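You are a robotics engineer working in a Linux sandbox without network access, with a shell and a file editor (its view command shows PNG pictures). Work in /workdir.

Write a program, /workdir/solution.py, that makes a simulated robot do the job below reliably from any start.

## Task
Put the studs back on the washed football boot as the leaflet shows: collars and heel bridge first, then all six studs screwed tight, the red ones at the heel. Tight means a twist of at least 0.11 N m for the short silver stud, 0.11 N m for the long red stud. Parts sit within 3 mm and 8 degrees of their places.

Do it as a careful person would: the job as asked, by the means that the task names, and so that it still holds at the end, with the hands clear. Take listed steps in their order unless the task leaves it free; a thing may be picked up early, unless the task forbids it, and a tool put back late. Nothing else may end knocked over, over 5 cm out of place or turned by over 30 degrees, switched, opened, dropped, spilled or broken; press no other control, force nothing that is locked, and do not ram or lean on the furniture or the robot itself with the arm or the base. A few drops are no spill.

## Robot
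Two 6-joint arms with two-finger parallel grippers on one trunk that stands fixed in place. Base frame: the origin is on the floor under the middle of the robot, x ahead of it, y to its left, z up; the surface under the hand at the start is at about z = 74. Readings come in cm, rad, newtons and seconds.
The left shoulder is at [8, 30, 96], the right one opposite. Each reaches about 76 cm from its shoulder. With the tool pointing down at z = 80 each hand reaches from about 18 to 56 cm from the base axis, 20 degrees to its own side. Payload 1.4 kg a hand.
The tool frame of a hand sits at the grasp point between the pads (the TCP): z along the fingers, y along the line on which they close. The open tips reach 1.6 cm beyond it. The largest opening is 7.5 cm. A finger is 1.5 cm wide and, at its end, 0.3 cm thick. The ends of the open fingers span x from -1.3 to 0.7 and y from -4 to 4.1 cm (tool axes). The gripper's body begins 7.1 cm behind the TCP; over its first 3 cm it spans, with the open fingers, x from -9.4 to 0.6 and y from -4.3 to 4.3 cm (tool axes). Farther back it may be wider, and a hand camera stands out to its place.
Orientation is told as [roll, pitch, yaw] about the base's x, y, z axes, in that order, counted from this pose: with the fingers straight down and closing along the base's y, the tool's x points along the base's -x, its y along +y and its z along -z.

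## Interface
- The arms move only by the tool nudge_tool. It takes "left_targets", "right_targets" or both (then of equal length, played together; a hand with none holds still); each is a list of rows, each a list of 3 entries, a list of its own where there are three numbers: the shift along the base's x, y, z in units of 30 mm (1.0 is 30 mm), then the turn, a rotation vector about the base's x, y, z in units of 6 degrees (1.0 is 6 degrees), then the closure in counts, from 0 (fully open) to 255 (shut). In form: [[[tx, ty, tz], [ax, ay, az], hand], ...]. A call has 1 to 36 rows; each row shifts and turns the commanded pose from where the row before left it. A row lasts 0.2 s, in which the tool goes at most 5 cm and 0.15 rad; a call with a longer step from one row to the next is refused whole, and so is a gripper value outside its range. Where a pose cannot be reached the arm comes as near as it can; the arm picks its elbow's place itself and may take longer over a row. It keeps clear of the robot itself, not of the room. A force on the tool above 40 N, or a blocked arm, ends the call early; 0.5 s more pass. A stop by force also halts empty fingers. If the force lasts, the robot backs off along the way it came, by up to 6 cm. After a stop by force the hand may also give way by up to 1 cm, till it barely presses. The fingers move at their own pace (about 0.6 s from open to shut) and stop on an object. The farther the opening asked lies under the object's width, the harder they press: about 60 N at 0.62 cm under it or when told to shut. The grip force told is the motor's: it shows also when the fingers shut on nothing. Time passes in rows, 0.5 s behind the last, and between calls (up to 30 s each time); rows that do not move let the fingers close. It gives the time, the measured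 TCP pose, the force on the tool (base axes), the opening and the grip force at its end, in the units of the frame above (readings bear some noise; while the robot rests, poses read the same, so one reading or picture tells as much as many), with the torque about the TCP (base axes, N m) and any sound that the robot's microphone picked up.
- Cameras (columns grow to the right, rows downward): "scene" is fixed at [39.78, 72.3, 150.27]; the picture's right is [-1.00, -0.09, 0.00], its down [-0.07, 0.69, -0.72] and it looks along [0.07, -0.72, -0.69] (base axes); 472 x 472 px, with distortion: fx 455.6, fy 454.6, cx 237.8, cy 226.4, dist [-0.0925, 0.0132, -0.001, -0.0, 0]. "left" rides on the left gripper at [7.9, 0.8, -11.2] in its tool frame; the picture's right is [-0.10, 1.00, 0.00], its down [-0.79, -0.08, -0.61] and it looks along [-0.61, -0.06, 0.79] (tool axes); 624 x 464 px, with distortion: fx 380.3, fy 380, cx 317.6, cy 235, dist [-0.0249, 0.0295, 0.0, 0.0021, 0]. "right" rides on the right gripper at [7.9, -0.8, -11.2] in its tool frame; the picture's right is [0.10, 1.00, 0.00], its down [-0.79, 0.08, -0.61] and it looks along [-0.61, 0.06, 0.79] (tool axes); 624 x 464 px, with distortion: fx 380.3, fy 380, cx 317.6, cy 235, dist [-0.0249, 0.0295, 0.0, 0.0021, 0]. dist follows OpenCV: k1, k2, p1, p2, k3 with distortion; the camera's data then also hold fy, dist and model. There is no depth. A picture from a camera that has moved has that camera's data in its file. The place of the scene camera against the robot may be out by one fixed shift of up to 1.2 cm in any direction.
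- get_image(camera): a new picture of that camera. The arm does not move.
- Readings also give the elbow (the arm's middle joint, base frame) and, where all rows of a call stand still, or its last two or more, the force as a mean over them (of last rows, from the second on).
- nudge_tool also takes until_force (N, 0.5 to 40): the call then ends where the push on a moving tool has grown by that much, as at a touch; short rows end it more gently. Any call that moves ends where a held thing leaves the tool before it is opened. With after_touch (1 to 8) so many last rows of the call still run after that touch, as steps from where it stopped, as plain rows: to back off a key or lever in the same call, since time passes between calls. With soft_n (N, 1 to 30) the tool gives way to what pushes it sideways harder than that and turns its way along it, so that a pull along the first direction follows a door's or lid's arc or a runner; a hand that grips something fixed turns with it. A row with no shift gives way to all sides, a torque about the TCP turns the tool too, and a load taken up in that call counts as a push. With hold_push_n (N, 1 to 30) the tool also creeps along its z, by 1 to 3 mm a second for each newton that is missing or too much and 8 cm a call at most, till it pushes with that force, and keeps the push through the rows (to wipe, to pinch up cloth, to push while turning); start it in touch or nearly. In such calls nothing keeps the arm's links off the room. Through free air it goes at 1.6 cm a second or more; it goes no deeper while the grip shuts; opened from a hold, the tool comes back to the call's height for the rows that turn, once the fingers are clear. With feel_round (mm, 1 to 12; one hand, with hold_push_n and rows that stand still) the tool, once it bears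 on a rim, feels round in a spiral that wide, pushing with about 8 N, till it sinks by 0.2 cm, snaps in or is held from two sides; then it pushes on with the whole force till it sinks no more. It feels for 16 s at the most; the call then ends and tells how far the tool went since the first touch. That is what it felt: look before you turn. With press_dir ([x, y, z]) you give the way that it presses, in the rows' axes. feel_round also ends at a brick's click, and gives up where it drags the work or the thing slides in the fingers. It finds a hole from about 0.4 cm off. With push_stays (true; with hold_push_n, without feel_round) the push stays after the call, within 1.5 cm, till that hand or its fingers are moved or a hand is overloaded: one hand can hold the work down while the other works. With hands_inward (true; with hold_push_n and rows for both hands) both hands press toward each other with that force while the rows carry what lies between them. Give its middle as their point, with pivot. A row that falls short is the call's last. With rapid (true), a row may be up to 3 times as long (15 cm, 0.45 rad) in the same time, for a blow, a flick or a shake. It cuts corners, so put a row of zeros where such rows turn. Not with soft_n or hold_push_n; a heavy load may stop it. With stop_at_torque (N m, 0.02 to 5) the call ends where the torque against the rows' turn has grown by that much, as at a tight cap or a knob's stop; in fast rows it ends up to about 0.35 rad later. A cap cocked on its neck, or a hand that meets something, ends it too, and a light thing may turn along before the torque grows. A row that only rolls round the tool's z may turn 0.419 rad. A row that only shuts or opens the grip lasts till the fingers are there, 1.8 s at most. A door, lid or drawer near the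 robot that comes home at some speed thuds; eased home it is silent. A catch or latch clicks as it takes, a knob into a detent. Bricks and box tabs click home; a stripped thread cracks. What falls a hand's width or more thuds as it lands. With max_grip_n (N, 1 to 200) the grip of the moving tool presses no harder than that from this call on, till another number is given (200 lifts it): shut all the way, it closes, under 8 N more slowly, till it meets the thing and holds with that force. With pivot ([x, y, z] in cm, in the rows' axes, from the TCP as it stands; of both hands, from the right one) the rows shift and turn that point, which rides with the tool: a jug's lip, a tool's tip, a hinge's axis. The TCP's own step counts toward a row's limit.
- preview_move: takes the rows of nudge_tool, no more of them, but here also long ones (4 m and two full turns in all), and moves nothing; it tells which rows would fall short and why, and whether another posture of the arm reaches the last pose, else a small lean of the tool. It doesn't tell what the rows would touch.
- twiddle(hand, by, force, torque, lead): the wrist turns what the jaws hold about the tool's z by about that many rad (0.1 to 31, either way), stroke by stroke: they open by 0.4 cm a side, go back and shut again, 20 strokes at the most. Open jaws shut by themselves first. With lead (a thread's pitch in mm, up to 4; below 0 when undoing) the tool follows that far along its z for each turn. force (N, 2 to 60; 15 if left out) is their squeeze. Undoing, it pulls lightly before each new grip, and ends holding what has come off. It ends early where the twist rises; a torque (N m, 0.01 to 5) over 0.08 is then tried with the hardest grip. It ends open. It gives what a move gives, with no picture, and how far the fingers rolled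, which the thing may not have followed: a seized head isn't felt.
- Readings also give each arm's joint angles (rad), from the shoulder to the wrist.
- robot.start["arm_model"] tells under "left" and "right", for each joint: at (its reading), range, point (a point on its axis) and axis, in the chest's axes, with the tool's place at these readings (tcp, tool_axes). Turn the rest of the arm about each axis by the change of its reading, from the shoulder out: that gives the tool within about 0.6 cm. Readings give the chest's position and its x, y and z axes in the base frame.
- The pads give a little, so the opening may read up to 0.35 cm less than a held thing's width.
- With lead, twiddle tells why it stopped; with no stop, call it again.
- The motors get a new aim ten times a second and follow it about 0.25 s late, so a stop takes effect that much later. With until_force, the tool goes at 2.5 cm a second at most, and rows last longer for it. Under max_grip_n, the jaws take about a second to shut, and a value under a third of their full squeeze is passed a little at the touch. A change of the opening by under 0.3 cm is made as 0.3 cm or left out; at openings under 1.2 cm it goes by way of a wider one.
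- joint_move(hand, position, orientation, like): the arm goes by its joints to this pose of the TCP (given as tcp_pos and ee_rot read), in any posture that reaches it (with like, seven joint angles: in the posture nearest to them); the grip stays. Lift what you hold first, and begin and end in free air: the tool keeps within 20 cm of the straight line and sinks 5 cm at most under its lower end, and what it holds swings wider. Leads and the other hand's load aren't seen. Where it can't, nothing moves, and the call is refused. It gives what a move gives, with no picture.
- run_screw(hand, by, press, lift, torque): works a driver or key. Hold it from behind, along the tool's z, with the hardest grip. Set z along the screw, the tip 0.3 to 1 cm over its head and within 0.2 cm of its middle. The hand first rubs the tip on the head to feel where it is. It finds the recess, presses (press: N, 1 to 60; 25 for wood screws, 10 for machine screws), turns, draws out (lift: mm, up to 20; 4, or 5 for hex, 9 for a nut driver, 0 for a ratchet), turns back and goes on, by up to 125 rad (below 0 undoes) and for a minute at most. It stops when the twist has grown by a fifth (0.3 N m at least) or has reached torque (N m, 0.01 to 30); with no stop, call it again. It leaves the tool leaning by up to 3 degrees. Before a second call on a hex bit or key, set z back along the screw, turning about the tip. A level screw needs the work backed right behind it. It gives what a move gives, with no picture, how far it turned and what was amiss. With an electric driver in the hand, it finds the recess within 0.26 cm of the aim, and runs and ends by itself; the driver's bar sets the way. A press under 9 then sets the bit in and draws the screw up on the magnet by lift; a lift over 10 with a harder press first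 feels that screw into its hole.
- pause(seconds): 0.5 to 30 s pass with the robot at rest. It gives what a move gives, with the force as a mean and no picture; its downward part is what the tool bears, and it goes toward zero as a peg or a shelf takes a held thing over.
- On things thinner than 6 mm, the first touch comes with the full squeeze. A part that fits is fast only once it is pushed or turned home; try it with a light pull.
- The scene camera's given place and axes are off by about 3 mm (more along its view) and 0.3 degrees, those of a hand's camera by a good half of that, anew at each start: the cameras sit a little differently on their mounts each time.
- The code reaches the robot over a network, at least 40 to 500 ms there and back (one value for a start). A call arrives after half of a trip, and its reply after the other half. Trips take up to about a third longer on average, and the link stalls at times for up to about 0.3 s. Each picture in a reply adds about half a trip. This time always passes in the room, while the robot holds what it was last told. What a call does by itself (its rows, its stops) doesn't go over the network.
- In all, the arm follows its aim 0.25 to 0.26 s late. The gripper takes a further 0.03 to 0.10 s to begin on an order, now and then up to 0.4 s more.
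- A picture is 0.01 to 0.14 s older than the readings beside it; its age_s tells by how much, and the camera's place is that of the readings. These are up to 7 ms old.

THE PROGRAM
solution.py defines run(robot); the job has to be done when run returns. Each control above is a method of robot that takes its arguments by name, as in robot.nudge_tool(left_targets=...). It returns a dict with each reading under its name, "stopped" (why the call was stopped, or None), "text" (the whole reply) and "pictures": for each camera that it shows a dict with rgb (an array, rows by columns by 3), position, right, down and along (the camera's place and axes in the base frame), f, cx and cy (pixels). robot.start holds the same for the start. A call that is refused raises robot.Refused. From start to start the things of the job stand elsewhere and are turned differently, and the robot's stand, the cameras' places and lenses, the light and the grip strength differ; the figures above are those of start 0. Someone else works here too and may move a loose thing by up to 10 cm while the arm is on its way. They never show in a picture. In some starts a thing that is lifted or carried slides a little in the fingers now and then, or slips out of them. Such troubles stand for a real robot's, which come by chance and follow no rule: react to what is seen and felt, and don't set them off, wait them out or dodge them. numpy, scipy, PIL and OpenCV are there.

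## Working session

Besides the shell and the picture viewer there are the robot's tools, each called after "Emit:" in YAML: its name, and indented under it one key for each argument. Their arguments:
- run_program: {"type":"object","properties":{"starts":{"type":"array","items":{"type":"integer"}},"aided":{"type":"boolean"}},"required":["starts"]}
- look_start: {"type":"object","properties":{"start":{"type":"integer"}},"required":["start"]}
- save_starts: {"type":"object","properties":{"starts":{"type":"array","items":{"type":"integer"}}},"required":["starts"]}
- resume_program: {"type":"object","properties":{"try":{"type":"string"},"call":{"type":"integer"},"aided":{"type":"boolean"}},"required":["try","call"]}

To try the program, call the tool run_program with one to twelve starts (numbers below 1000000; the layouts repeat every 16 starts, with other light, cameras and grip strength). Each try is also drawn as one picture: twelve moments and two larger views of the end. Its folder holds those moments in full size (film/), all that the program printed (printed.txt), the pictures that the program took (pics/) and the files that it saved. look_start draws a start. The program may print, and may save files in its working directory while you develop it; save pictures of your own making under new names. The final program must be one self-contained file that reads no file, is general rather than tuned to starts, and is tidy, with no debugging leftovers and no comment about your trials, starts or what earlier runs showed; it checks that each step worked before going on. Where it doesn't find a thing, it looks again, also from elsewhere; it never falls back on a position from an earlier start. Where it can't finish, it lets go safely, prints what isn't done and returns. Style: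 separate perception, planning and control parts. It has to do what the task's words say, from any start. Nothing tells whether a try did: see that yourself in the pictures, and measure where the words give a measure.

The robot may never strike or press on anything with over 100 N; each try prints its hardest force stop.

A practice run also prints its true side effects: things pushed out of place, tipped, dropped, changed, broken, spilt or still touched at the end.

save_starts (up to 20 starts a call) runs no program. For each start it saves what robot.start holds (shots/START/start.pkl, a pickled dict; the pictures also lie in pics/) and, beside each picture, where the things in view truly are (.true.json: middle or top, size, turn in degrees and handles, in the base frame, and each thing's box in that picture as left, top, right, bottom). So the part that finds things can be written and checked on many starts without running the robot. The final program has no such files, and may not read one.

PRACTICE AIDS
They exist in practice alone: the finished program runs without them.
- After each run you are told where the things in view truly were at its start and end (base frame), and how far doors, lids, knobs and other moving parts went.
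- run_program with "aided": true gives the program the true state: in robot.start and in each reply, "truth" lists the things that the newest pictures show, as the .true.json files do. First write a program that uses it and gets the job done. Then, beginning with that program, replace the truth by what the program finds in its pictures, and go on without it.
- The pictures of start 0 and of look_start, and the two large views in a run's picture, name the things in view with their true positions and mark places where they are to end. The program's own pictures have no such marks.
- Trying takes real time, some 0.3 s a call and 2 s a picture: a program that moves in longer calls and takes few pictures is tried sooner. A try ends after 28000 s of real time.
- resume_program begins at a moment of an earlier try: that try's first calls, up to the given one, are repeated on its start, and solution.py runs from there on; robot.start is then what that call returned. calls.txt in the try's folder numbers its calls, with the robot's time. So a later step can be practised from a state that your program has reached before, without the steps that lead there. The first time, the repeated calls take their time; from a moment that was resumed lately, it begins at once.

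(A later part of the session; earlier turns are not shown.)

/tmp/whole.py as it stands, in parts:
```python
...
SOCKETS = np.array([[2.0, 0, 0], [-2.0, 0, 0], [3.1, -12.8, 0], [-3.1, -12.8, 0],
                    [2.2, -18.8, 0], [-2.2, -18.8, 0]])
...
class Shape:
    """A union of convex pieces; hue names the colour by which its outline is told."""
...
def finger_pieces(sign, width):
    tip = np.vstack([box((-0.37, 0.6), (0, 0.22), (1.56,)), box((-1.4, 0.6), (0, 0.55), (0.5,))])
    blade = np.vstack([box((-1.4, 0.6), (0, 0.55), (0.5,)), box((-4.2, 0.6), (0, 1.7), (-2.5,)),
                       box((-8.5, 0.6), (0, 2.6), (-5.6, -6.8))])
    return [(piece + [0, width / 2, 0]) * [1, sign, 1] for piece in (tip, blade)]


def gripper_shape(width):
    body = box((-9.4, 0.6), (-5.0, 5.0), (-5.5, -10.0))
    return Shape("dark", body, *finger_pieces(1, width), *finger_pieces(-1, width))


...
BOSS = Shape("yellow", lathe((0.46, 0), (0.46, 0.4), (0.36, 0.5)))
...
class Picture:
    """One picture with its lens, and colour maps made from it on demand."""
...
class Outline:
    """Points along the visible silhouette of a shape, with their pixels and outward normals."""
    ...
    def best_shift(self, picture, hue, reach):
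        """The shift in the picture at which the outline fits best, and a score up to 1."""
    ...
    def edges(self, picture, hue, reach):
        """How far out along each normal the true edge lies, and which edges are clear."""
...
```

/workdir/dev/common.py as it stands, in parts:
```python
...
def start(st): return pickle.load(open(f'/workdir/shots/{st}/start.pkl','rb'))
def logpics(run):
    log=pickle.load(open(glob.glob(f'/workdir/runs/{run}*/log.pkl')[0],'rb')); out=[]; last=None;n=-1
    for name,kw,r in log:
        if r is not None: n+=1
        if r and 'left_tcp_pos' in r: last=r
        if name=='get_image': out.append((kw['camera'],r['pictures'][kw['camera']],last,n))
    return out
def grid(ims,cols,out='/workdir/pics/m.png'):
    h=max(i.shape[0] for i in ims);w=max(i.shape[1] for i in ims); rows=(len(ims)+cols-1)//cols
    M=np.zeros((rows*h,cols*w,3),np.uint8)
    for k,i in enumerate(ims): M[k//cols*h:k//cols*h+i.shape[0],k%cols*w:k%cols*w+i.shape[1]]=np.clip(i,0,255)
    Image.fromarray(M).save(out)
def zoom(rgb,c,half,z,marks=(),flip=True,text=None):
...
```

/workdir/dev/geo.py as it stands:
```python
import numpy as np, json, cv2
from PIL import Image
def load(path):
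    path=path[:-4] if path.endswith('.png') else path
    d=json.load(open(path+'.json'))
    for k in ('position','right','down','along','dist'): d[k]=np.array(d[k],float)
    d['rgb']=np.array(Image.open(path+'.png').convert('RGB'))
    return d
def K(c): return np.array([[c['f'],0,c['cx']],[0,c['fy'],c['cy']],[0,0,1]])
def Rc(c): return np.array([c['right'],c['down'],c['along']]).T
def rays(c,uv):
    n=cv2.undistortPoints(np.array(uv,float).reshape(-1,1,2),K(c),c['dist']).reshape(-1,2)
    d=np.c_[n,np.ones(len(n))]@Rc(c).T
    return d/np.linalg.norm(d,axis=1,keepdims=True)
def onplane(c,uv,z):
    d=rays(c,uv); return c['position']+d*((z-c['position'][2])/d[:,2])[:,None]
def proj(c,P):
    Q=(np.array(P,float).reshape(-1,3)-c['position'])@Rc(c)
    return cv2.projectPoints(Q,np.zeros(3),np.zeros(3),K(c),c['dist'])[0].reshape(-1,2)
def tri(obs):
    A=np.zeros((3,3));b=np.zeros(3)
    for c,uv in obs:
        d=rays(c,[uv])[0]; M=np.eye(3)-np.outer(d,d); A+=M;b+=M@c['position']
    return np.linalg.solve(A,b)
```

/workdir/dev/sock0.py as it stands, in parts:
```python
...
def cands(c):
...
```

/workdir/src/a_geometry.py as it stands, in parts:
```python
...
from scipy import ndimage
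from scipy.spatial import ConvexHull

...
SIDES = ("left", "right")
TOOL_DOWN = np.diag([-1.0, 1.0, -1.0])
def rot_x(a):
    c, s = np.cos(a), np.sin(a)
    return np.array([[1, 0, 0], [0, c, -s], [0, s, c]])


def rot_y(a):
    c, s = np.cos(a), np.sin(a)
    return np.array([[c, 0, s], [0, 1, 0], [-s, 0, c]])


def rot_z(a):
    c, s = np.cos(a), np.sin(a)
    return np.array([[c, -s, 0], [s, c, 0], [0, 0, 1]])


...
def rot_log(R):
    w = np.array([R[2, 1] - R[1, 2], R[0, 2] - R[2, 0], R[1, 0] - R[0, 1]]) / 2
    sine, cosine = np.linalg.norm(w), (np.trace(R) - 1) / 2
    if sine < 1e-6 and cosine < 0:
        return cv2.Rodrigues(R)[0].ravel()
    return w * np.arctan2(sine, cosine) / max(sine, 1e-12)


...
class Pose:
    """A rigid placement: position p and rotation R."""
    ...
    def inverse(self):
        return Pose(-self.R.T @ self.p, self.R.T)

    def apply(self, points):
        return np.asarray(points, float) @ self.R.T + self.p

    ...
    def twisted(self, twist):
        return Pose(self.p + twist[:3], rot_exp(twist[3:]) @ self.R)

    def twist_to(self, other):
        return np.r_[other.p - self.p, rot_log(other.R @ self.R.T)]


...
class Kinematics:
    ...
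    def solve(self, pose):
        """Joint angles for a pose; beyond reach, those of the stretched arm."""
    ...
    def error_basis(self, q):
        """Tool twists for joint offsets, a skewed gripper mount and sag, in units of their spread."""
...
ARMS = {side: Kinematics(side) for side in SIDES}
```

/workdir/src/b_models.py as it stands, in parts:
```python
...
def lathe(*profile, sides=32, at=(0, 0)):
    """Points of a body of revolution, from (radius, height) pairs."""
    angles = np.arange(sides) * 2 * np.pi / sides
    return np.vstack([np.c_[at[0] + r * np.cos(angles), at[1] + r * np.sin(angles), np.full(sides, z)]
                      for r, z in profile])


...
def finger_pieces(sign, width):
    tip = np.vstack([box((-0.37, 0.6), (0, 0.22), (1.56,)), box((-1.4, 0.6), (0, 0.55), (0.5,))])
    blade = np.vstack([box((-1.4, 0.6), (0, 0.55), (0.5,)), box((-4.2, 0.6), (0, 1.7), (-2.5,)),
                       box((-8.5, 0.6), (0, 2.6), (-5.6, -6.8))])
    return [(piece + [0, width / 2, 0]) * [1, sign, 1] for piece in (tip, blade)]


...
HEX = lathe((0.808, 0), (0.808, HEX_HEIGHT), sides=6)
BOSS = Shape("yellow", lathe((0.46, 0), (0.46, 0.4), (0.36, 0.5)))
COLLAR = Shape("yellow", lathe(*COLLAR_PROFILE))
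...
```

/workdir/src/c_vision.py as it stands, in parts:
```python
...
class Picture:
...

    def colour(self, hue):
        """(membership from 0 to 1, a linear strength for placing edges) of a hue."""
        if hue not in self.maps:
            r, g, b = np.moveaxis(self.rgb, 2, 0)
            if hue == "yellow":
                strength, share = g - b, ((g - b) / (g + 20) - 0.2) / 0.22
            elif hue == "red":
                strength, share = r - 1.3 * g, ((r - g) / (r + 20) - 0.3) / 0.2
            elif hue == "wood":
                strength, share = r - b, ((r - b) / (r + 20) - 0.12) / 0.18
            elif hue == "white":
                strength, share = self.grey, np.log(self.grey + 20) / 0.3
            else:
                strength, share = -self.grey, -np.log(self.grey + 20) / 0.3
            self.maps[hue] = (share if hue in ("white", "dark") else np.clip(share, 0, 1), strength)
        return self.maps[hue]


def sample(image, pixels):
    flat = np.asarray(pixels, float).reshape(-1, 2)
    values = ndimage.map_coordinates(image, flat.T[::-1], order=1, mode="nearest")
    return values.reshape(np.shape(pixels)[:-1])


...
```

View /workdir/pics/m.png

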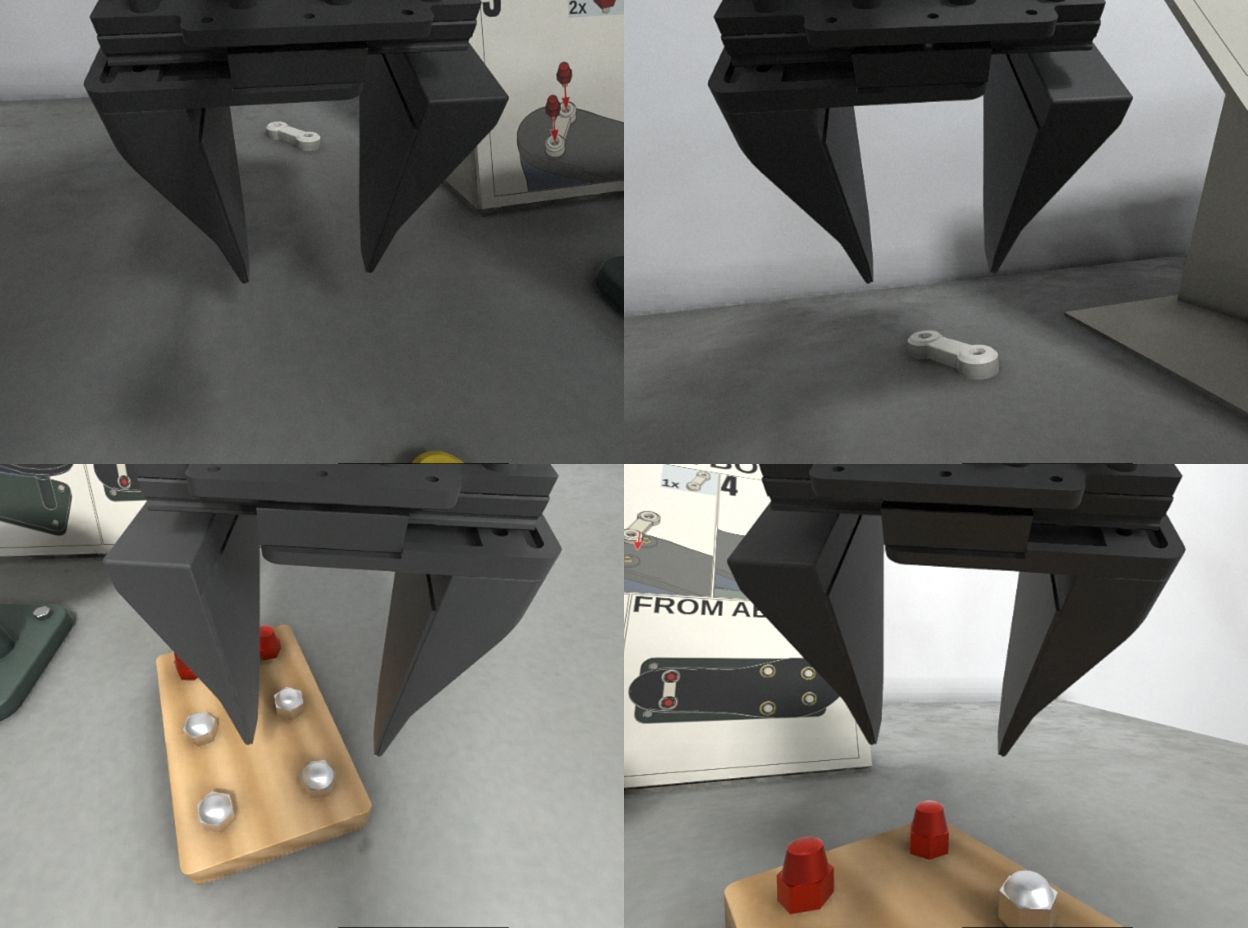

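```bash
cd /workdir/src; cat > d_belief.py <<'E'

# =============================================================================
# Perception: one Kalman filter over the arms' errors and the places of things
# =============================================================================

def carried(rate, lever):
    """Rate of a frame's twist, taken about a point that lies at lever from its origin."""
    return np.vstack([rate[:3] + np.cross(rate[3:].T, lever).T, rate[3:]])


class Belief:
    """Mean and covariance of all unknowns; each hand, camera and thing owns a slot in them."""

    def __init__(self):
        self.mean, self.cov = np.zeros(0), np.zeros((0, 0))

    def new_slot(self, spread):
        first, count = len(self.mean), len(spread)
        self.mean, self.cov = np.pad(self.mean, (0, count)), np.pad(self.cov, (0, count))
        slot = slice(first, first + count)
        self.loosen(slot, spread)
        return slot

    def rate(self, slot, columns):
        rate = np.zeros((len(columns), len(self.mean)))
        rate[:, slot] = columns
        return rate

    def loosen(self, slot, spread):
        self.cov[slot, slot] += np.diag(np.square(spread))

    def fade(self, slot, kept):
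        self.mean[slot] *= kept
        self.cov[slot] *= kept
        self.cov[:, slot] *= kept

    def derive(self, slot, rate):
        """Restart a slot at zero, as uncertain as the given function of all unknowns."""
        change = np.eye(len(self.mean))
        change[slot] = rate
        self.mean[slot] = 0
        self.cov = change @ self.cov @ change.T

    def spread(self, rate):
        return np.sqrt(np.maximum(np.einsum("ij,jk,ik->i", rate, self.cov, rate), 0))

    def correct(self, rate, miss, noise, prior=None):
        """Take in measurements that miss their prediction; with prior, as a step of an iteration."""
        mean, cov = prior or (self.mean, self.cov)
        gain = np.linalg.solve(rate @ cov @ rate.T + noise, rate @ cov).T
        self.mean = mean + gain @ (miss + rate @ (self.mean - mean))
        cov = cov - gain @ rate @ cov
        self.cov = (cov + cov.T) / 2


class Hand:
    """Where a tool truly is: its reading, a smooth error of the arm, and a drift that fades with motion."""

    DRIFT = np.array([0.08] * 3 + [0.004] * 3)

    def __init__(self, belief, side):
        self.belief, self.side, self.model = belief, side, ARMS[side]
        self.errors = belief.new_slot(np.ones(22))
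        self.drift = belief.new_slot(self.DRIFT)
        self.reading = self.q = self.basis = None
        self.width = self.grip_force = 0.0

    def read(self, reply):
        roll, pitch, yaw = reply[self.side + "_ee_rot"]
        reading = Pose(reply[self.side + "_tcp_pos"], rot_z(yaw) @ rot_y(pitch) @ rot_x(roll) @ TOOL_DOWN)
        if self.reading is not None:
            step = self.reading.twist_to(reading)
            moved = np.linalg.norm(step[:3]) + 10 * np.linalg.norm(step[3:])
            kept = np.exp(-(moved + min(moved, 0.3)) / 10)
            self.belief.fade(self.drift, kept)
            self.belief.loosen(self.drift, self.DRIFT * np.sqrt(1 - kept**2))
        self.reading, self.q = reading, self.model.solve(reading)
        self.basis = self.model.error_basis(self.q)
        self.width, self.grip_force = reply[self.side + "_gripper_width"], reply[self.side + "_grip_force"]
        self.force, self.torque = (np.array(reply[self.side + key], float) for key in ("_force", "_torque"))

    @property
    def pose(self):
        return self.reading.twisted(self.basis @ self.belief.mean[self.errors] + self.belief.mean[self.drift])

    def rate(self):
        return self.belief.rate(self.errors, self.basis) + self.belief.rate(self.drift, np.eye(6))

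    def reading_for(self, pose):
        """What the motors will read when the tool truly is at the pose."""
        reading = pose
        for _ in range(3):
            error = self.model.error_basis(self.model.solve(reading)) @ self.belief.mean[self.errors]
            reading = pose.twisted(-error - self.belief.mean[self.drift])
        return reading


class Thing:
    """A rigid body or camera that stands in the room or rides on a holder; parts are (shape, place) pairs."""

    def __init__(self, belief, pose, spread, parts=(), holder=None):
        self.belief, self.nominal, self.parts, self.holder = belief, pose, list(parts), holder
        self.slot = belief.new_slot(spread)

    @property
    def local(self):
        return self.nominal.twisted(self.belief.mean[self.slot])

    @property
    def pose(self):
        return self.holder.pose @ self.local if self.holder else self.local

    def rate(self):
        if not self.holder:
            return self.belief.rate(self.slot, np.eye(6))
        base = self.holder.pose
        return (self.belief.rate(self.slot, np.kron(np.eye(2), base.R))
                + carried(self.holder.rate(), base.R @ self.local.p))

    def hand_to(self, holder):
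        """From now on it rides on the holder, or stands in the room if that is None."""
        pose, rate = self.pose, self.rate()
        if holder:
            base = holder.pose
            rate = np.kron(np.eye(2), base.R.T) @ (rate - carried(holder.rate(), pose.p - base.p))
            pose = base.inverse() @ pose
        self.belief.derive(self.slot, rate)
        self.nominal, self.holder = pose, holder

    def put(self, pose, spread, holder=None):
        """Forget what was known and assume the pose, given in the holder's frame."""
        self.belief.fade(self.slot, 0.0)
        self.belief.loosen(self.slot, spread)
        self.nominal, self.holder = pose, holder

    def loosen(self, spread):
        self.belief.loosen(self.slot, spread)

    def solids(self):
        pose = self.pose
        return [(shape, pose @ place) for shape, place in self.parts]


class View:
    """A picture from a known camera; fits the outlines of things to it and so corrects the belief."""

    def __init__(self, picture, camera, covers):
        self.picture, self.camera, self.covers, self.belief = picture, camera, covers, camera.belief

    def outline(self, thing, part):
        shape, place = part
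        covers = [solid for other in self.covers for solid, own in zip(other.solids(), other.parts)
                  if own is not part]
        outline = Outline(self.picture, self.camera.pose, shape, thing.pose @ place, covers)
        return outline if len(outline.points) >= max(8, 0.3 * outline.whole) else None

    def pixel_rate(self, thing, points):
        """Change of the pixels of a thing's world points with all unknowns (n x 2 x unknowns)."""
        camera = self.camera.pose
        rate = carried(thing.rate(), camera.p - thing.pose.p) - self.camera.rate()
        slope = self.picture.pixel_rate(camera, points)
        return np.concatenate([slope, np.cross((points - camera.p)[:, None], slope)], axis=2) @ rate

    def lock_on(self, targets):
        """Search each target within its uncertainty, the best first; gives those that were found."""
        found, pending = [], list(targets)
        while pending:
            trials = []
            for thing, part in pending:
                outline = self.outline(thing, part)
                if outline:
                    rate = self.pixel_rate(thing, (thing.pose @ part[1]).apply([part[0].middle]))[0]
                    reach = np.clip(3.5 * self.belief.spread(rate).max() + 2, 3, 45)
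                    shift, score = outline.best_shift(self.picture, part[0].hue, reach)
                    if score > 0.4:
                        trials.append((score * min(len(outline.points), 24), thing, part, rate, shift))
            if not trials:
                break
            _, thing, part, rate, shift = max(trials, key=lambda trial: trial[0])
            self.belief.correct(rate, shift, np.eye(2) * 1.5**2)
            found.append((thing, part))
            pending = [(trial[1], trial[2]) for trial in trials if trial[2] is not part]
        return found

    def edge_terms(self, thing, part, reach):
        outline = self.outline(thing, part)
        if not outline:
            return None
        miss, clear = outline.edges(self.picture, part[0].hue, reach)
        if clear.sum() < 6:
            return None
        points, normals, miss = outline.points[clear], outline.normals[clear], miss[clear]
        rate = np.einsum("ni,nij->nj", normals, self.pixel_rate(thing, (thing.pose @ part[1]).apply(points)))
        noise = np.diag(0.4**2 * (1 + (miss / (0.3 * reach))**2)) + 0.3**2 + 0.2**2 * normals @ normals.T
        return rate, miss, noise, np.sum(np.abs(miss) < 1.2) / len(clear)

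    def fit(self, *things, only=None):
        """Gives, for each part that was seen, the share of its visible outline that fits."""
        prior = self.belief.mean.copy(), self.belief.cov.copy()
        found = self.lock_on([(thing, part) for thing in things for part in thing.parts
                              if part[0].hue and (only is None or part in only)])
        shares = {}
        for reach in (4, 3, 2, 2):
            terms = {part: term for thing, part in found for term in [self.edge_terms(thing, part, reach)] if term}
            if not terms:
                self.belief.mean, self.belief.cov = prior
                return {}
            rates, misses, noises, fits = zip(*terms.values())
            self.belief.correct(np.vstack(rates), np.concatenate(misses), block_diag(*noises), prior)
            shares = dict(zip(terms, fits))
        return shares
E
sed -i 's/^from scipy.spatial import ConvexHull/from scipy.linalg import block_diag\nfrom scipy.spatial import ConvexHull/' a_geometry.py
cd ../dev; cat > t4.py <<'E'
from common import *
import ba1
P=logpics('005')
def draw(view,things,rgb,z=1):
    im=cv2.resize(np.ascontiguousarray(rgb),None,fx=z,fy=z,interpolation=cv2.INTER_CUBIC)
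    for t in things:
        for part in t.parts:
            o=view.outline(t,part)
            if o:
                for u in o.pixels: cv2.circle(im,tuple(np.round((u+.5)*z-.5).astype(int)),1,(0,255,0),-1)
    return im[::-1,::-1]
B=Belief(); H={s:Hand(B,s) for s in SIDES}; cams={}
s0=start(2)
for s in SIDES:
    H[s].read(s0); pic=Picture(s0['pictures'][s])
    cams[s]=Thing(B,H[s].reading.inverse()@pic.told,[.2,.2,.2,.003,.003,.003],holder=H[s])
def tips(w): return [(Shape('dark',finger_pieces(sg,w)[0]),Pose()) for sg in (-1,1)]
G={s:Thing(B,Pose(),np.zeros(6),holder=H[s]) for s in SIDES}
boot=Thing(B,Pose([49.9,11.2,89.9]),[1,1,.5,0,0,.03],[(BOSS,Pose(p)) for p in SOCKETS])
for i,(c,p,r,n) in enumerate(P[:28]):
    t0=time.time()
    for s in SIDES: H[s].read(r)
    G[c].parts=[(gripper_shape(H[c].width),Pose())]
    pic=Picture(p); v=View(pic,cams[c],[G[c]])
    before=cams[c].pose.local(boot.pose.p)
    tp=H[c].pose.local(boot.pose.apply(SOCKETS[2]))
    sh=v.fit(boot)
    tp2=H[c].pose.local(boot.pose.apply(SOCKETS[2]))
    print(i,c,np.round(list(sh.values()),2),'jump',tp2-tp,'boot',boot.pose.p,np.degrees(rot_log(boot.pose.R))[2].round(2),'drift',B.mean[H[c].drift][:3],'%.2f'%(time.time()-t0))
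E
python t4.py
```

```text
0 right [0.64 0.15 0.63 0.19 0.73 0.71] jump [-0.38 -0.16  0.13] boot [50.1  11.47 89.95] 0.45 drift [-0. -0. -0.] 0.10
1 right [0.12 0.67 0.71 0.11 0.67 0.73] jump [-0.03 -0.03  0.17] boot [50.5  11.73 90.01] 0.55 drift [-0.02 -0.    0.02] 0.09
2 right [0.12 0.25 0.32 0.83 0.89] jump [ 0.27  0.05 -0.23] boot [50.12 11.7  89.94] -0.1 drift [ 0.09 -0.09  0.02] 0.08
3 right [0.9  0.84 0.69 0.8 ] jump [0.1  0.05 0.49] boot [49.99 12.14 90.18] -0.57 drift [ 0.06 -0.08  0.17] 0.06
4 right [0.81 0.79] jump [-0.09  0.29  0.22] boot [50.28 12.21 90.32] -0.37 drift [-0.02 -0.18  0.07] 0.04
5 right [0.42 0.08 0.04 0.39 0.85 0.89] jump [-0.02 -0.2  -0.13] boot [50.19 12.21 90.5 ] -0.56 drift [-0.03  0.07  0.01] 0.09
6 right [1.   0.96 0.87 0.9 ] jump [-0.19  0.11  0.22] boot [50.15 12.34 90.63] -0.64 drift [-0.02 -0.13  0.03] 0.07
7 right [0.72 0.92 0.83 0.57] jump [-0.23  0.19  0.31] boot [50.36 12.31 90.6 ] -0.46 drift [-0.18 -0.15  0.04] 0.06
8 right [0.09 0.78 0.22 0.55 0.04 0.78] jump [ 0.02 -0.16 -0.25] boot [50.47 12.37 90.66] -0.5 drift [-0.03  0.12 -0.06] 0.09
9 right [0.83 0.46 0.08 0.61 0.84] jump [-0.04  0.16 -0.16] boot [50.35 12.31 90.68] -0.34 drift [ 0.11  0.   -0.07] 0.07
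10 right [0.29 0.64 0.32] jump [ 0.17 -0.16 -0.03] boot [50.44 12.27 90.81] 0.07 drift [-0.08  0.14 -0.06] 0.06
11 right [0.2  0.62 0.78 0.79] jump [-0.08  0.09 -0.14] boot [50.45 12.29 90.91] -0.25 drift [ 0.01  0.02 -0.07] 0.07
12 right [0.69 0.6 ] jump [-0.06 -0.2   0.41] boot [50.44 12.3  90.65] -0.33 drift [-0.07 -0.    0.13] 0.05
13 left [0.83] jump [ 2.71 -1.32  0.33] boot [50.63 12.02 90.68] -0.61 drift [-0.  0. -0.] 0.04
14 left [0.27 0.48 0.67] jump [-1.95  0.2   0.12] boot [50.97 10.97 90.45] -0.43 drift [-0.08 -0.   -0.02] 0.06
15 left [] jump [0. 0. 0.] boot [50.97 10.97 90.45] -0.43 drift [-0.04 -0.   -0.01] 0.03
16 left [0.12 0.94 0.84 0.72] jump [-0.94 -0.32 -0.4 ] boot [50.24 11.38 90.21] 0.45 drift [-0.04 -0.07  0.01] 0.07
17 left [0.91 0.63] jump [-0.54  0.05  0.01] boot [50.36 11.26 90.16] 0.34 drift [-0.03 -0.02 -0.07] 0.05
18 left [0.94 0.88 0.91] jump [-0.3  -0.24 -0.28] boot [49.9  11.44 90.31] 0.89 drift [ 0.1   0.12 -0.19] 0.07
19 left [0.94 0.89 1.   0.92] jump [0.19 0.05 0.16] boot [49.88 11.33 90.33] 0.96 drift [0.1  0.03 0.04] 0.07
20 left [1. 1.] jump [-0.09  0.02 -0.05] boot [49.95 11.3  90.31] 0.88 drift [ 0.01  0.01 -0.06] 0.06
21 left [0.95 0.77 0.69 0.15] jump [ 0.19 -0.12  0.25] boot [49.76 11.44 90.37] 1.09 drift [0.06 0.06 0.18] 0.07
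22 left [0.92 0.94 0.19] jump [-0.31 -0.1  -0.26] boot [49.53 11.59 90.53] 1.32 drift [ 0.09  0.06 -0.08] 0.06
23 left [0.36 0.61 0.33] jump [-0.36  0.24  0.19] boot [49.66 11.56 90.27] 1.17 drift [-0.23 -0.06 -0.05] 0.06
24 left [0.57 0.67] jump [-0.17  0.24 -0.24] boot [49.76 11.5  90.39] 1.03 drift [-0.25 -0.09 -0.18] 0.05
25 left [0.65 0.57 0.81] jump [-0.34  0.18 -0.08] boot [49.86 11.47 90.26] 0.9 drift [-0.29 -0.04 -0.13] 0.05
26 left [0.96 0.83 0.96] jump [-0.41  0.12  0.  ] boot [49.82 11.56 90.22] 0.93 drift [-0.28 -0.09 -0.23] 0.06
27 left [0.69 0.83] jump [-0.18  0.42  0.12] boot [49.87 11.59 90.19] 0.84 drift [-0.43 -0.26 -0.17] 0.05
```

```bash
cd /workdir/dev; cat >> t4.py <<'E'
    if i in (0,2,5,8,12,16,21,26):
        for part in boot.parts:
            o=v.outline(boot,part)
            if o:
                d,ok=o.edges(pic,'yellow',3)
                ims.append(zoom(p['rgb'],o.pixels.mean(0),24,5,[(o.pixels,(255,0,0)),((o.pixels+d[:,None]*o.normals)[ok],(0,255,0))],text='%d %d'%(i,boot.parts.index(part))))
grid(ims[:35],7)
E
sed -i 's/^B=Belief/ims=[]\nB=Belief/' t4.py; python t4.py >/dev/null
```

```text
(no output)
```

View /workdir/pics/m.png

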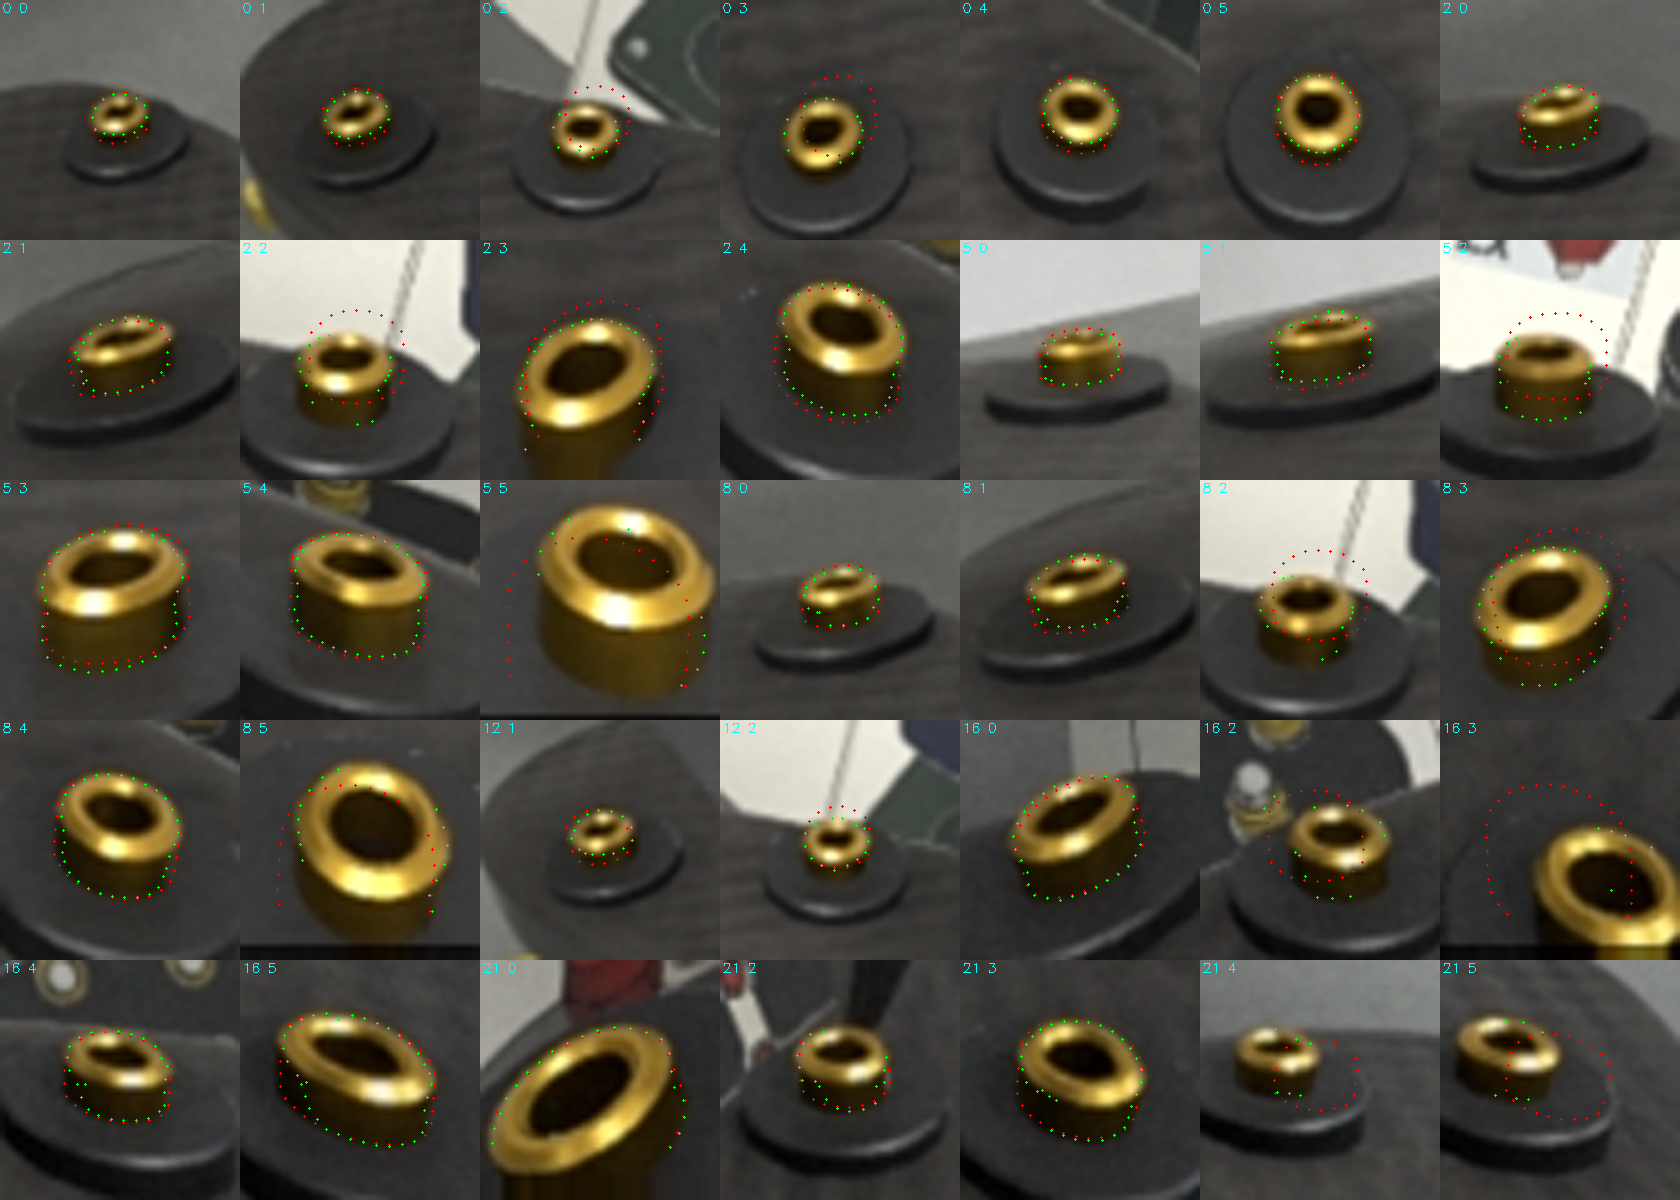

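```bash
cd /workdir/src; python - <<'E'
s=open('c_vision.py').read()
old=s[s.index('    def colour(self, hue):'):s.index('def sample(')]
new='''    def colour(self, hue):
        """Two maps of a hue: one that drops by about 1 across its outline, one linear in light."""
        if hue not in self.maps:
            r, g, b = np.moveaxis(self.rgb, 2, 0)
            if hue == "yellow":
                maps = np.clip(((g - b) / (g + 20) - 0.2) / 0.22, 0, 1), g - b
            elif hue == "brass":
                maps = np.log(np.maximum(r - b, 0) + 25) / 0.8, r - 0.9 * b
            elif hue == "red":
                maps = np.clip(((r - g) / (r + 20) - 0.3) / 0.2, 0, 1), r - 1.3 * g
            elif hue == "wood":
                maps = np.clip(((r - b) / (r + 20) - 0.12) / 0.18, 0, 1), r - b
            elif hue == "white":
                maps = np.log(self.grey + 20) / 0.3, self.grey
            else:
                maps = -np.log(self.grey + 20) / 0.3, -self.grey
            self.maps[hue] = maps
        return self.maps[hue]


'''
open('c_vision.py','w').write(s.replace(old,new))
s=open('b_models.py').read()
s=s.replace('BOSS = Shape("yellow", lathe((0.46, 0), (0.46, 0.4), (0.36, 0.5)))','BOSS = Shape("brass", lathe((0.45, 0.4), (0.35, 0.5)))').replace('(0, 0.22), (1.56,)','(0, 0.29), (1.56,)')
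open('b_models.py','w').write(s)
E
cd ../dev; cat > t5.py <<'E'
from common import *
from scipy.optimize import least_squares
P=logpics('005')[:28]
B=Belief(); H={s:Hand(B,s) for s in SIDES}; cams={}
s0=start(2)
for s in SIDES:
    H[s].read(s0); pic=Picture(s0['pictures'][s])
    cams[s]=Thing(B,H[s].reading.inverse()@pic.told,[.2,.2,.2,.003,.003,.003],holder=H[s])
G={s:Thing(B,Pose(),np.zeros(6),holder=H[s]) for s in SIDES}
S=[Thing(B,Pose(p+[49.9,11.2,89.9]),[.3,.3,.3,0,0,0],[(BOSS,Pose())]) for p in SOCKETS]
for k in range(3):
    v=np.zeros(len(B.mean)); 
    for t in S: v[t.slot.start+k]=.7
    B.cov+=np.outer(v,v)
ims=[];obs=[]
for i,(c,p,r,n) in enumerate(P):
    if i==13: continue
    for s in SIDES: H[s].read(r)
    G[c].parts=[(gripper_shape(H[c].width),Pose())]
    pic=Picture(p); v=View(pic,cams[c],[G[c]])
    sh=v.fit(*S)
    print(i,c,np.round(list(sh.values()),2),'drift',B.mean[H[c].drift][:3])
    for k,t in enumerate(S):
        part=t.parts[0]
        if sh.get(part,0)>.6:
            o=v.outline(t,part); d,ok=o.edges(pic,'brass',2)
            obs.append((i,k,pic,cams[c].pose,(o.pixels+d[:,None]*o.normals)[ok]))
            if i in (0,2,5,8,12,16,21,26):
                ims.append(zoom(p['rgb'],o.pixels.mean(0),24,5,[(o.pixels,(255,0,0)),((o.pixels+d[:,None]*o.normals)[ok],(0,255,0))],text='%d %d'%(i,k)))
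X=np.array([t.pose.p for t in S]); print(X); print(X-X[:2].mean(0))
grid(ims[:35],7)
pickle.dump((X,[(i,k,cam.p,cam.R,e) for i,k,pic,cam,e in obs]),open('/tmp/obs.pkl','wb'))
E
python t5.py
```

```text
0 right [1. 1. 1. 1. 1. 1.] drift [0.01 0.   0.  ]
1 right [1.   1.   1.   0.94 1.   1.  ] drift [-0.01 -0.01  0.  ]
2 right [0.92 0.93 0.89 1.   1.  ] drift [ 0.   -0.    0.01]
3 right [0.92 0.89 1.   1.  ] drift [-0.01 -0.01  0.02]
4 right [1.   0.95] drift [ 0.01  0.   -0.01]
5 right [1.   0.89 0.89 1.   0.94 0.86] drift [-0.09  0.06  0.06]
6 right [0.88 1.   0.91 1.   1.  ] drift [-0.02  0.04  0.01]
7 right [0.94 0.94 1.   1.  ] drift [-0.01 -0.02 -0.05]
8 right [0.97 1.   0.93 1.   1.   1.  ] drift [-0.11  0.01  0.05]
9 right [1.  0.9 1.  1.  1. ] drift [-0.02 -0.03  0.02]
10 right [1.   1.   0.94] drift [ 0.03 -0.02  0.09]
11 right [1. 1. 1. 1.] drift [0.03 0.02 0.05]
12 right [1. 1.] drift [0.01 0.05 0.07]
14 left [1. 1. 1. 1.] drift [ 0.  0. -0.]
15 left [1.   0.94 0.94 1.  ] drift [ 0.   -0.02 -0.02]
16 left [1.   1.   0.93 0.9  0.95] drift [ 0.01 -0.02  0.04]
17 left [1. 1. 1. 1.] drift [ 0.   -0.03 -0.02]
18 left [1.   0.88 0.94 0.94 1.  ] drift [ 0.06 -0.01  0.01]
19 left [1.   0.91 0.96 1.   1.  ] drift [-0.03 -0.11  0.08]
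20 left [1.   0.88 0.92 0.92] drift [ 0.04 -0.02  0.03]
21 left [1.   1.   0.89 1.   0.85] drift [-0.01  0.07  0.03]
22 left [0.85 0.89 0.94 1.  ] drift [0.04 0.04 0.04]
23 left [1. 1. 1. 1. 1.] drift [ 0.04 -0.    0.03]
24 left [1. 1. 1.] drift [-0.01 -0.06 -0.01]
25 left [1. 1. 1.] drift [ 0.07  0.03 -0.  ]
26 left [1.   1.   0.95] drift [-0.01 -0.12 -0.01]
27 left [1.   1.   1.   0.93 1.   1.  ] drift [-0.13 -0.12 -0.05]
[[51.04 11.79 89.21]
 [47.11 11.77 89.36]
 [51.96 -0.75 89.26]
 [45.87 -0.77 89.48]
 [51.57 -6.63 89.3 ]
 [47.25 -6.65 89.45]]
[[  1.97   0.01  -0.08]
 [ -1.97  -0.01   0.08]
 [  2.88 -12.53  -0.03]
 [ -3.2  -12.55   0.19]
 [  2.5  -18.41   0.01]
 [ -1.82 -18.43   0.16]]
```

View /workdir/pics/m.png

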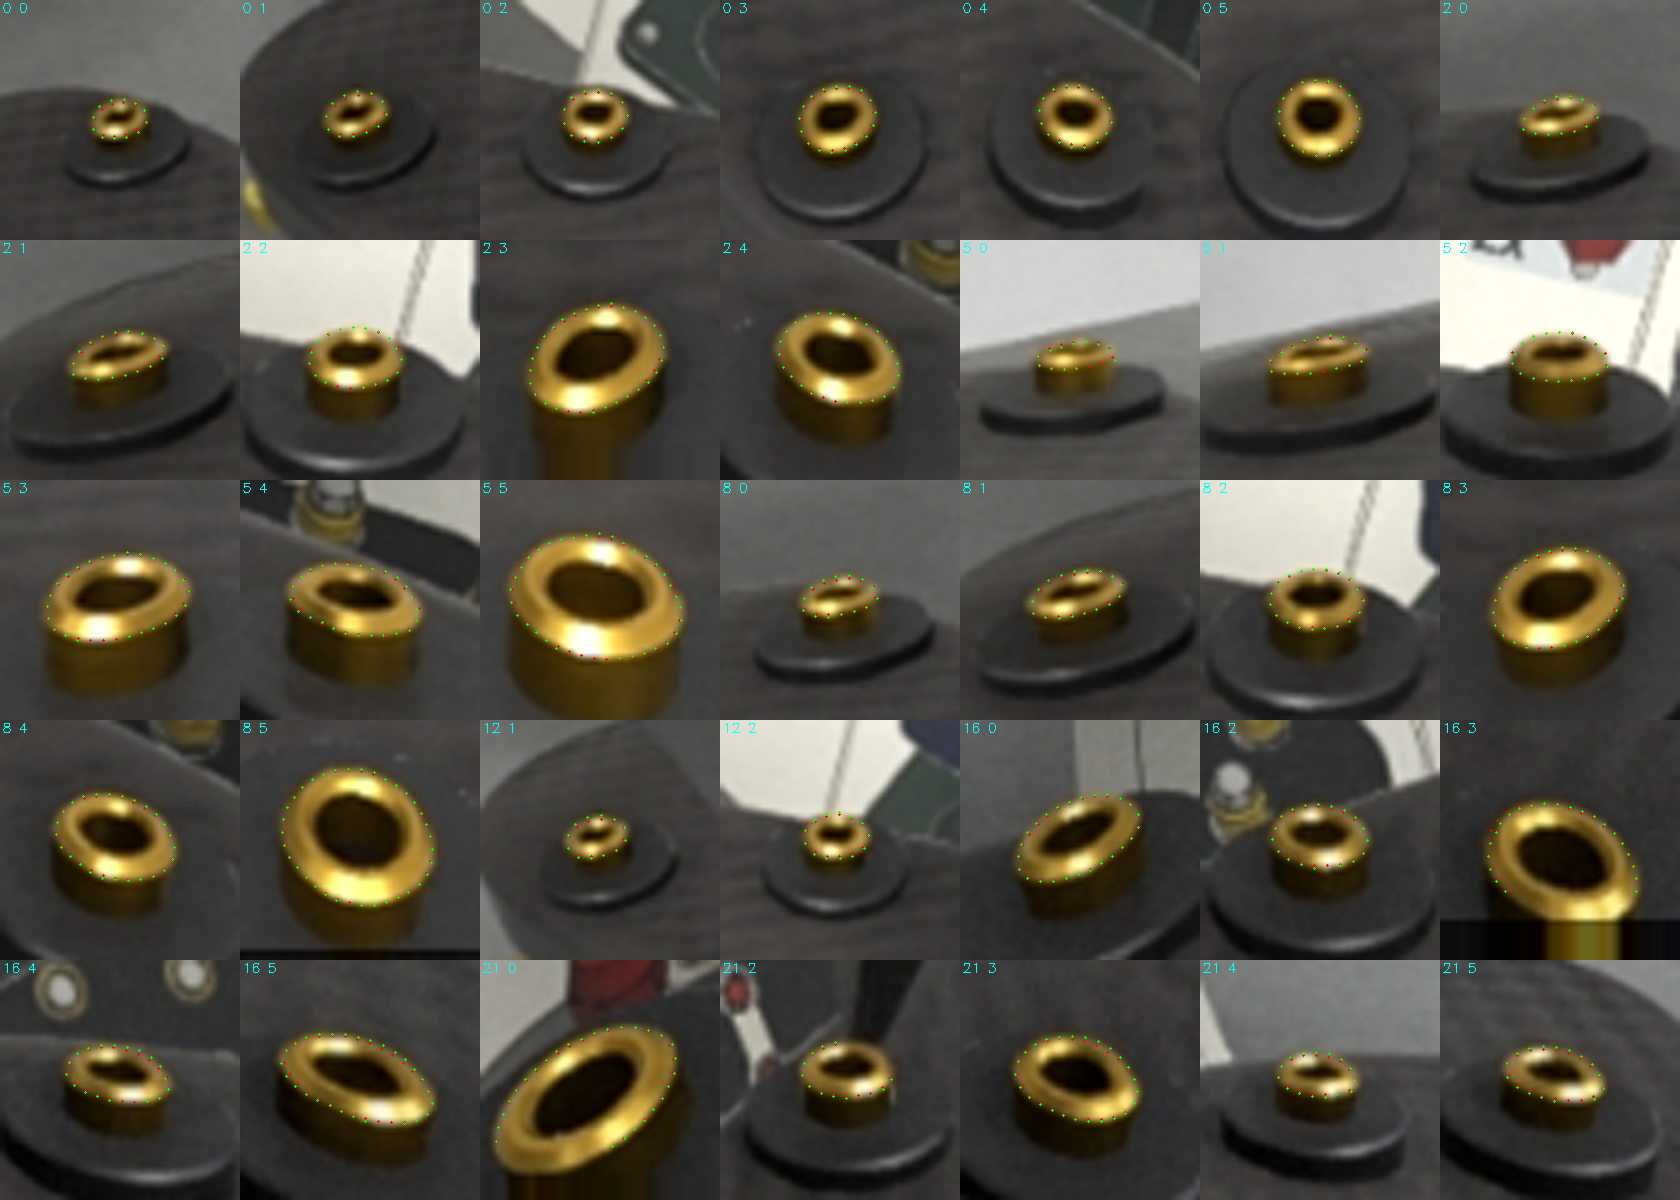

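```bash
cd /workdir/dev; cat > t6.py <<'E'
from sock0 import *
for lay in range(16):
    for st in range(lay,100,16):
        try: c=load(f'../shots/{st}/pics/000_scene')
        except: continue
        uv=cands(c)
        if len(uv)<4: continue
        P=onplane(c,uv,90.2)[:,:2]; sc,idx,Q=fit(P)
        if idx is None or (idx<0).any(): continue
        X=P[idx]; m=(X[0::2]+X[1::2])/2
        if np.linalg.norm(X[0]-X[1])>np.linalg.norm(X[4]-X[5]) and np.linalg.norm(m[1]-m[0])<9: continue
        a=(m[0]-m[2]); L=np.linalg.norm(a); a/=L; n=np.array([a[1],-a[0]])
        Y=(X-m[0])@np.c_[n,a]
        print(lay,st,round(c['f']),'L %.2f'%L,'mid off %.2f'%((m[1]-m[0])@n),Y.round(2).tolist(),'yaw',np.degrees(np.arctan2(a[1],a[0])).round(1))
E
python t6.py
```

```text
0 16 591 L 18.66 mid off -0.41 [[2.0, 0.1], [-2.0, -0.1], [2.63, -12.68], [-3.45, -12.61], [2.17, -18.74], [-2.17, -18.57]] yaw 91.2
1 17 237 L 18.95 mid off -0.28 [[1.99, -0.06], [-1.99, 0.06], [3.02, -12.9], [-3.57, -12.84], [2.33, -18.98], [-2.33, -18.93]] yaw 91.3
2 2 555 L 18.85 mid off -0.39 [[2.02, -0.03], [-2.02, 0.03], [2.72, -12.88], [-3.5, -12.84], [2.22, -18.86], [-2.22, -18.84]] yaw 91.2
2 18 540 L 18.76 mid off -0.40 [[1.99, -0.02], [-1.99, 0.02], [2.7, -12.8], [-3.5, -12.75], [2.22, -18.77], [-2.22, -18.74]] yaw 90.8
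2 34 511 L 18.73 mid off -0.38 [[1.97, -0.11], [-1.97, 0.11], [2.73, -12.8], [-3.5, -12.73], [2.19, -18.76], [-2.19, -18.7]] yaw 90.8
2 66 555 L 18.87 mid off -0.41 [[2.01, -0.01], [-2.01, 0.01], [2.7, -12.89], [-3.53, -12.83], [2.2, -18.9], [-2.2, -18.85]] yaw 90.5
3 3 589 L 18.74 mid off -0.40 [[2.01, 0.0], [-2.01, -0.0], [2.69, -12.8], [-3.49, -12.72], [2.17, -18.8], [-2.17, -18.69]] yaw 91.1
3 19 591 L 18.85 mid off -0.40 [[2.01, -0.03], [-2.01, 0.03], [2.72, -12.83], [-3.52, -12.79], [2.23, -18.86], [-2.23, -18.84]] yaw 90.9
4 4 537 L 18.61 mid off -0.37 [[1.98, -0.01], [-1.98, 0.01], [2.7, -12.65], [-3.43, -12.62], [2.17, -18.63], [-2.17, -18.59]] yaw 90.9
5 5 470 L 18.70 mid off -0.37 [[1.98, -0.03], [-1.98, 0.03], [2.73, -12.74], [-3.46, -12.7], [2.19, -18.71], [-2.19, -18.68]] yaw 90.6
5 21 469 L 18.61 mid off -0.42 [[2.0, -0.02], [-2.0, 0.02], [2.66, -12.68], [-3.5, -12.57], [2.21, -18.66], [-2.21, -18.56]] yaw 91.0
7 23 562 L 18.73 mid off -0.43 [[2.01, -0.01], [-2.01, 0.01], [2.67, -12.79], [-3.53, -12.71], [2.18, -18.75], [-2.18, -18.71]] yaw 91.3
8 8 458 L 18.86 mid off -0.38 [[2.03, -0.02], [-2.03, 0.02], [2.74, -12.88], [-3.5, -12.83], [2.19, -18.88], [-2.19, -18.84]] yaw 90.6
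10 10 483 L 18.76 mid off -0.39 [[2.02, -0.0], [-2.02, 0.0], [2.71, -12.82], [-3.49, -12.75], [2.19, -18.76], [-2.19, -18.75]] yaw 90.3
10 26 477 L 18.72 mid off -0.39 [[2.03, -0.07], [-2.03, 0.07], [2.72, -12.78], [-3.51, -12.73], [2.16, -18.76], [-2.16, -18.69]] yaw 90.8
11 11 504 L 18.90 mid off -0.39 [[2.01, -0.02], [-2.01, 0.02], [2.73, -12.89], [-3.5, -12.8], [2.2, -18.93], [-2.2, -18.88]] yaw 91.1
11 27 513 L 18.84 mid off -0.40 [[2.0, -0.03], [-2.0, 0.03], [2.77, -12.84], [-3.57, -12.78], [2.21, -18.87], [-2.21, -18.81]] yaw 90.7
12 12 520 L 18.81 mid off -0.39 [[1.99, -0.04], [-1.99, 0.04], [2.76, -12.86], [-3.53, -12.72], [2.18, -18.84], [-2.18, -18.79]] yaw 90.7
12 28 494 L 18.72 mid off -0.45 [[2.01, 0.02], [-2.01, -0.02], [2.62, -12.78], [-3.53, -12.71], [2.21, -18.73], [-2.21, -18.72]] yaw 90.7
13 13 460 L 18.85 mid off -0.42 [[2.04, -0.02], [-2.04, 0.02], [2.7, -12.82], [-3.55, -12.75], [2.2, -18.9], [-2.2, -18.8]] yaw 90.9
13 29 504 L 18.87 mid off -0.41 [[2.02, -0.03], [-2.02, 0.03], [2.73, -12.85], [-3.54, -12.8], [2.2, -18.89], [-2.2, -18.85]] yaw 90.6
14 14 532 L 18.77 mid off -0.40 [[1.99, -0.05], [-1.99, 0.05], [2.71, -12.8], [-3.51, -12.7], [2.18, -18.81], [-2.18, -18.73]] yaw 91.1
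14 30 502 L 18.85 mid off -0.35 [[2.07, 0.01], [-2.07, -0.01], [2.78, -12.85], [-3.48, -12.75], [2.19, -18.88], [-2.19, -18.82]] yaw 90.8
15 15 552 L 18.88 mid off -0.44 [[2.0, -0.04], [-2.0, 0.04], [2.71, -12.89], [-3.6, -12.81], [2.22, -18.87], [-2.22, -18.89]] yaw 90.7
15 31 241 L 18.86 mid off -0.55 [[2.1, 0.07], [-2.1, -0.07], [2.52, -12.84], [-3.63, -12.8], [2.26, -18.89], [-2.26, -18.83]] yaw 90.3
```

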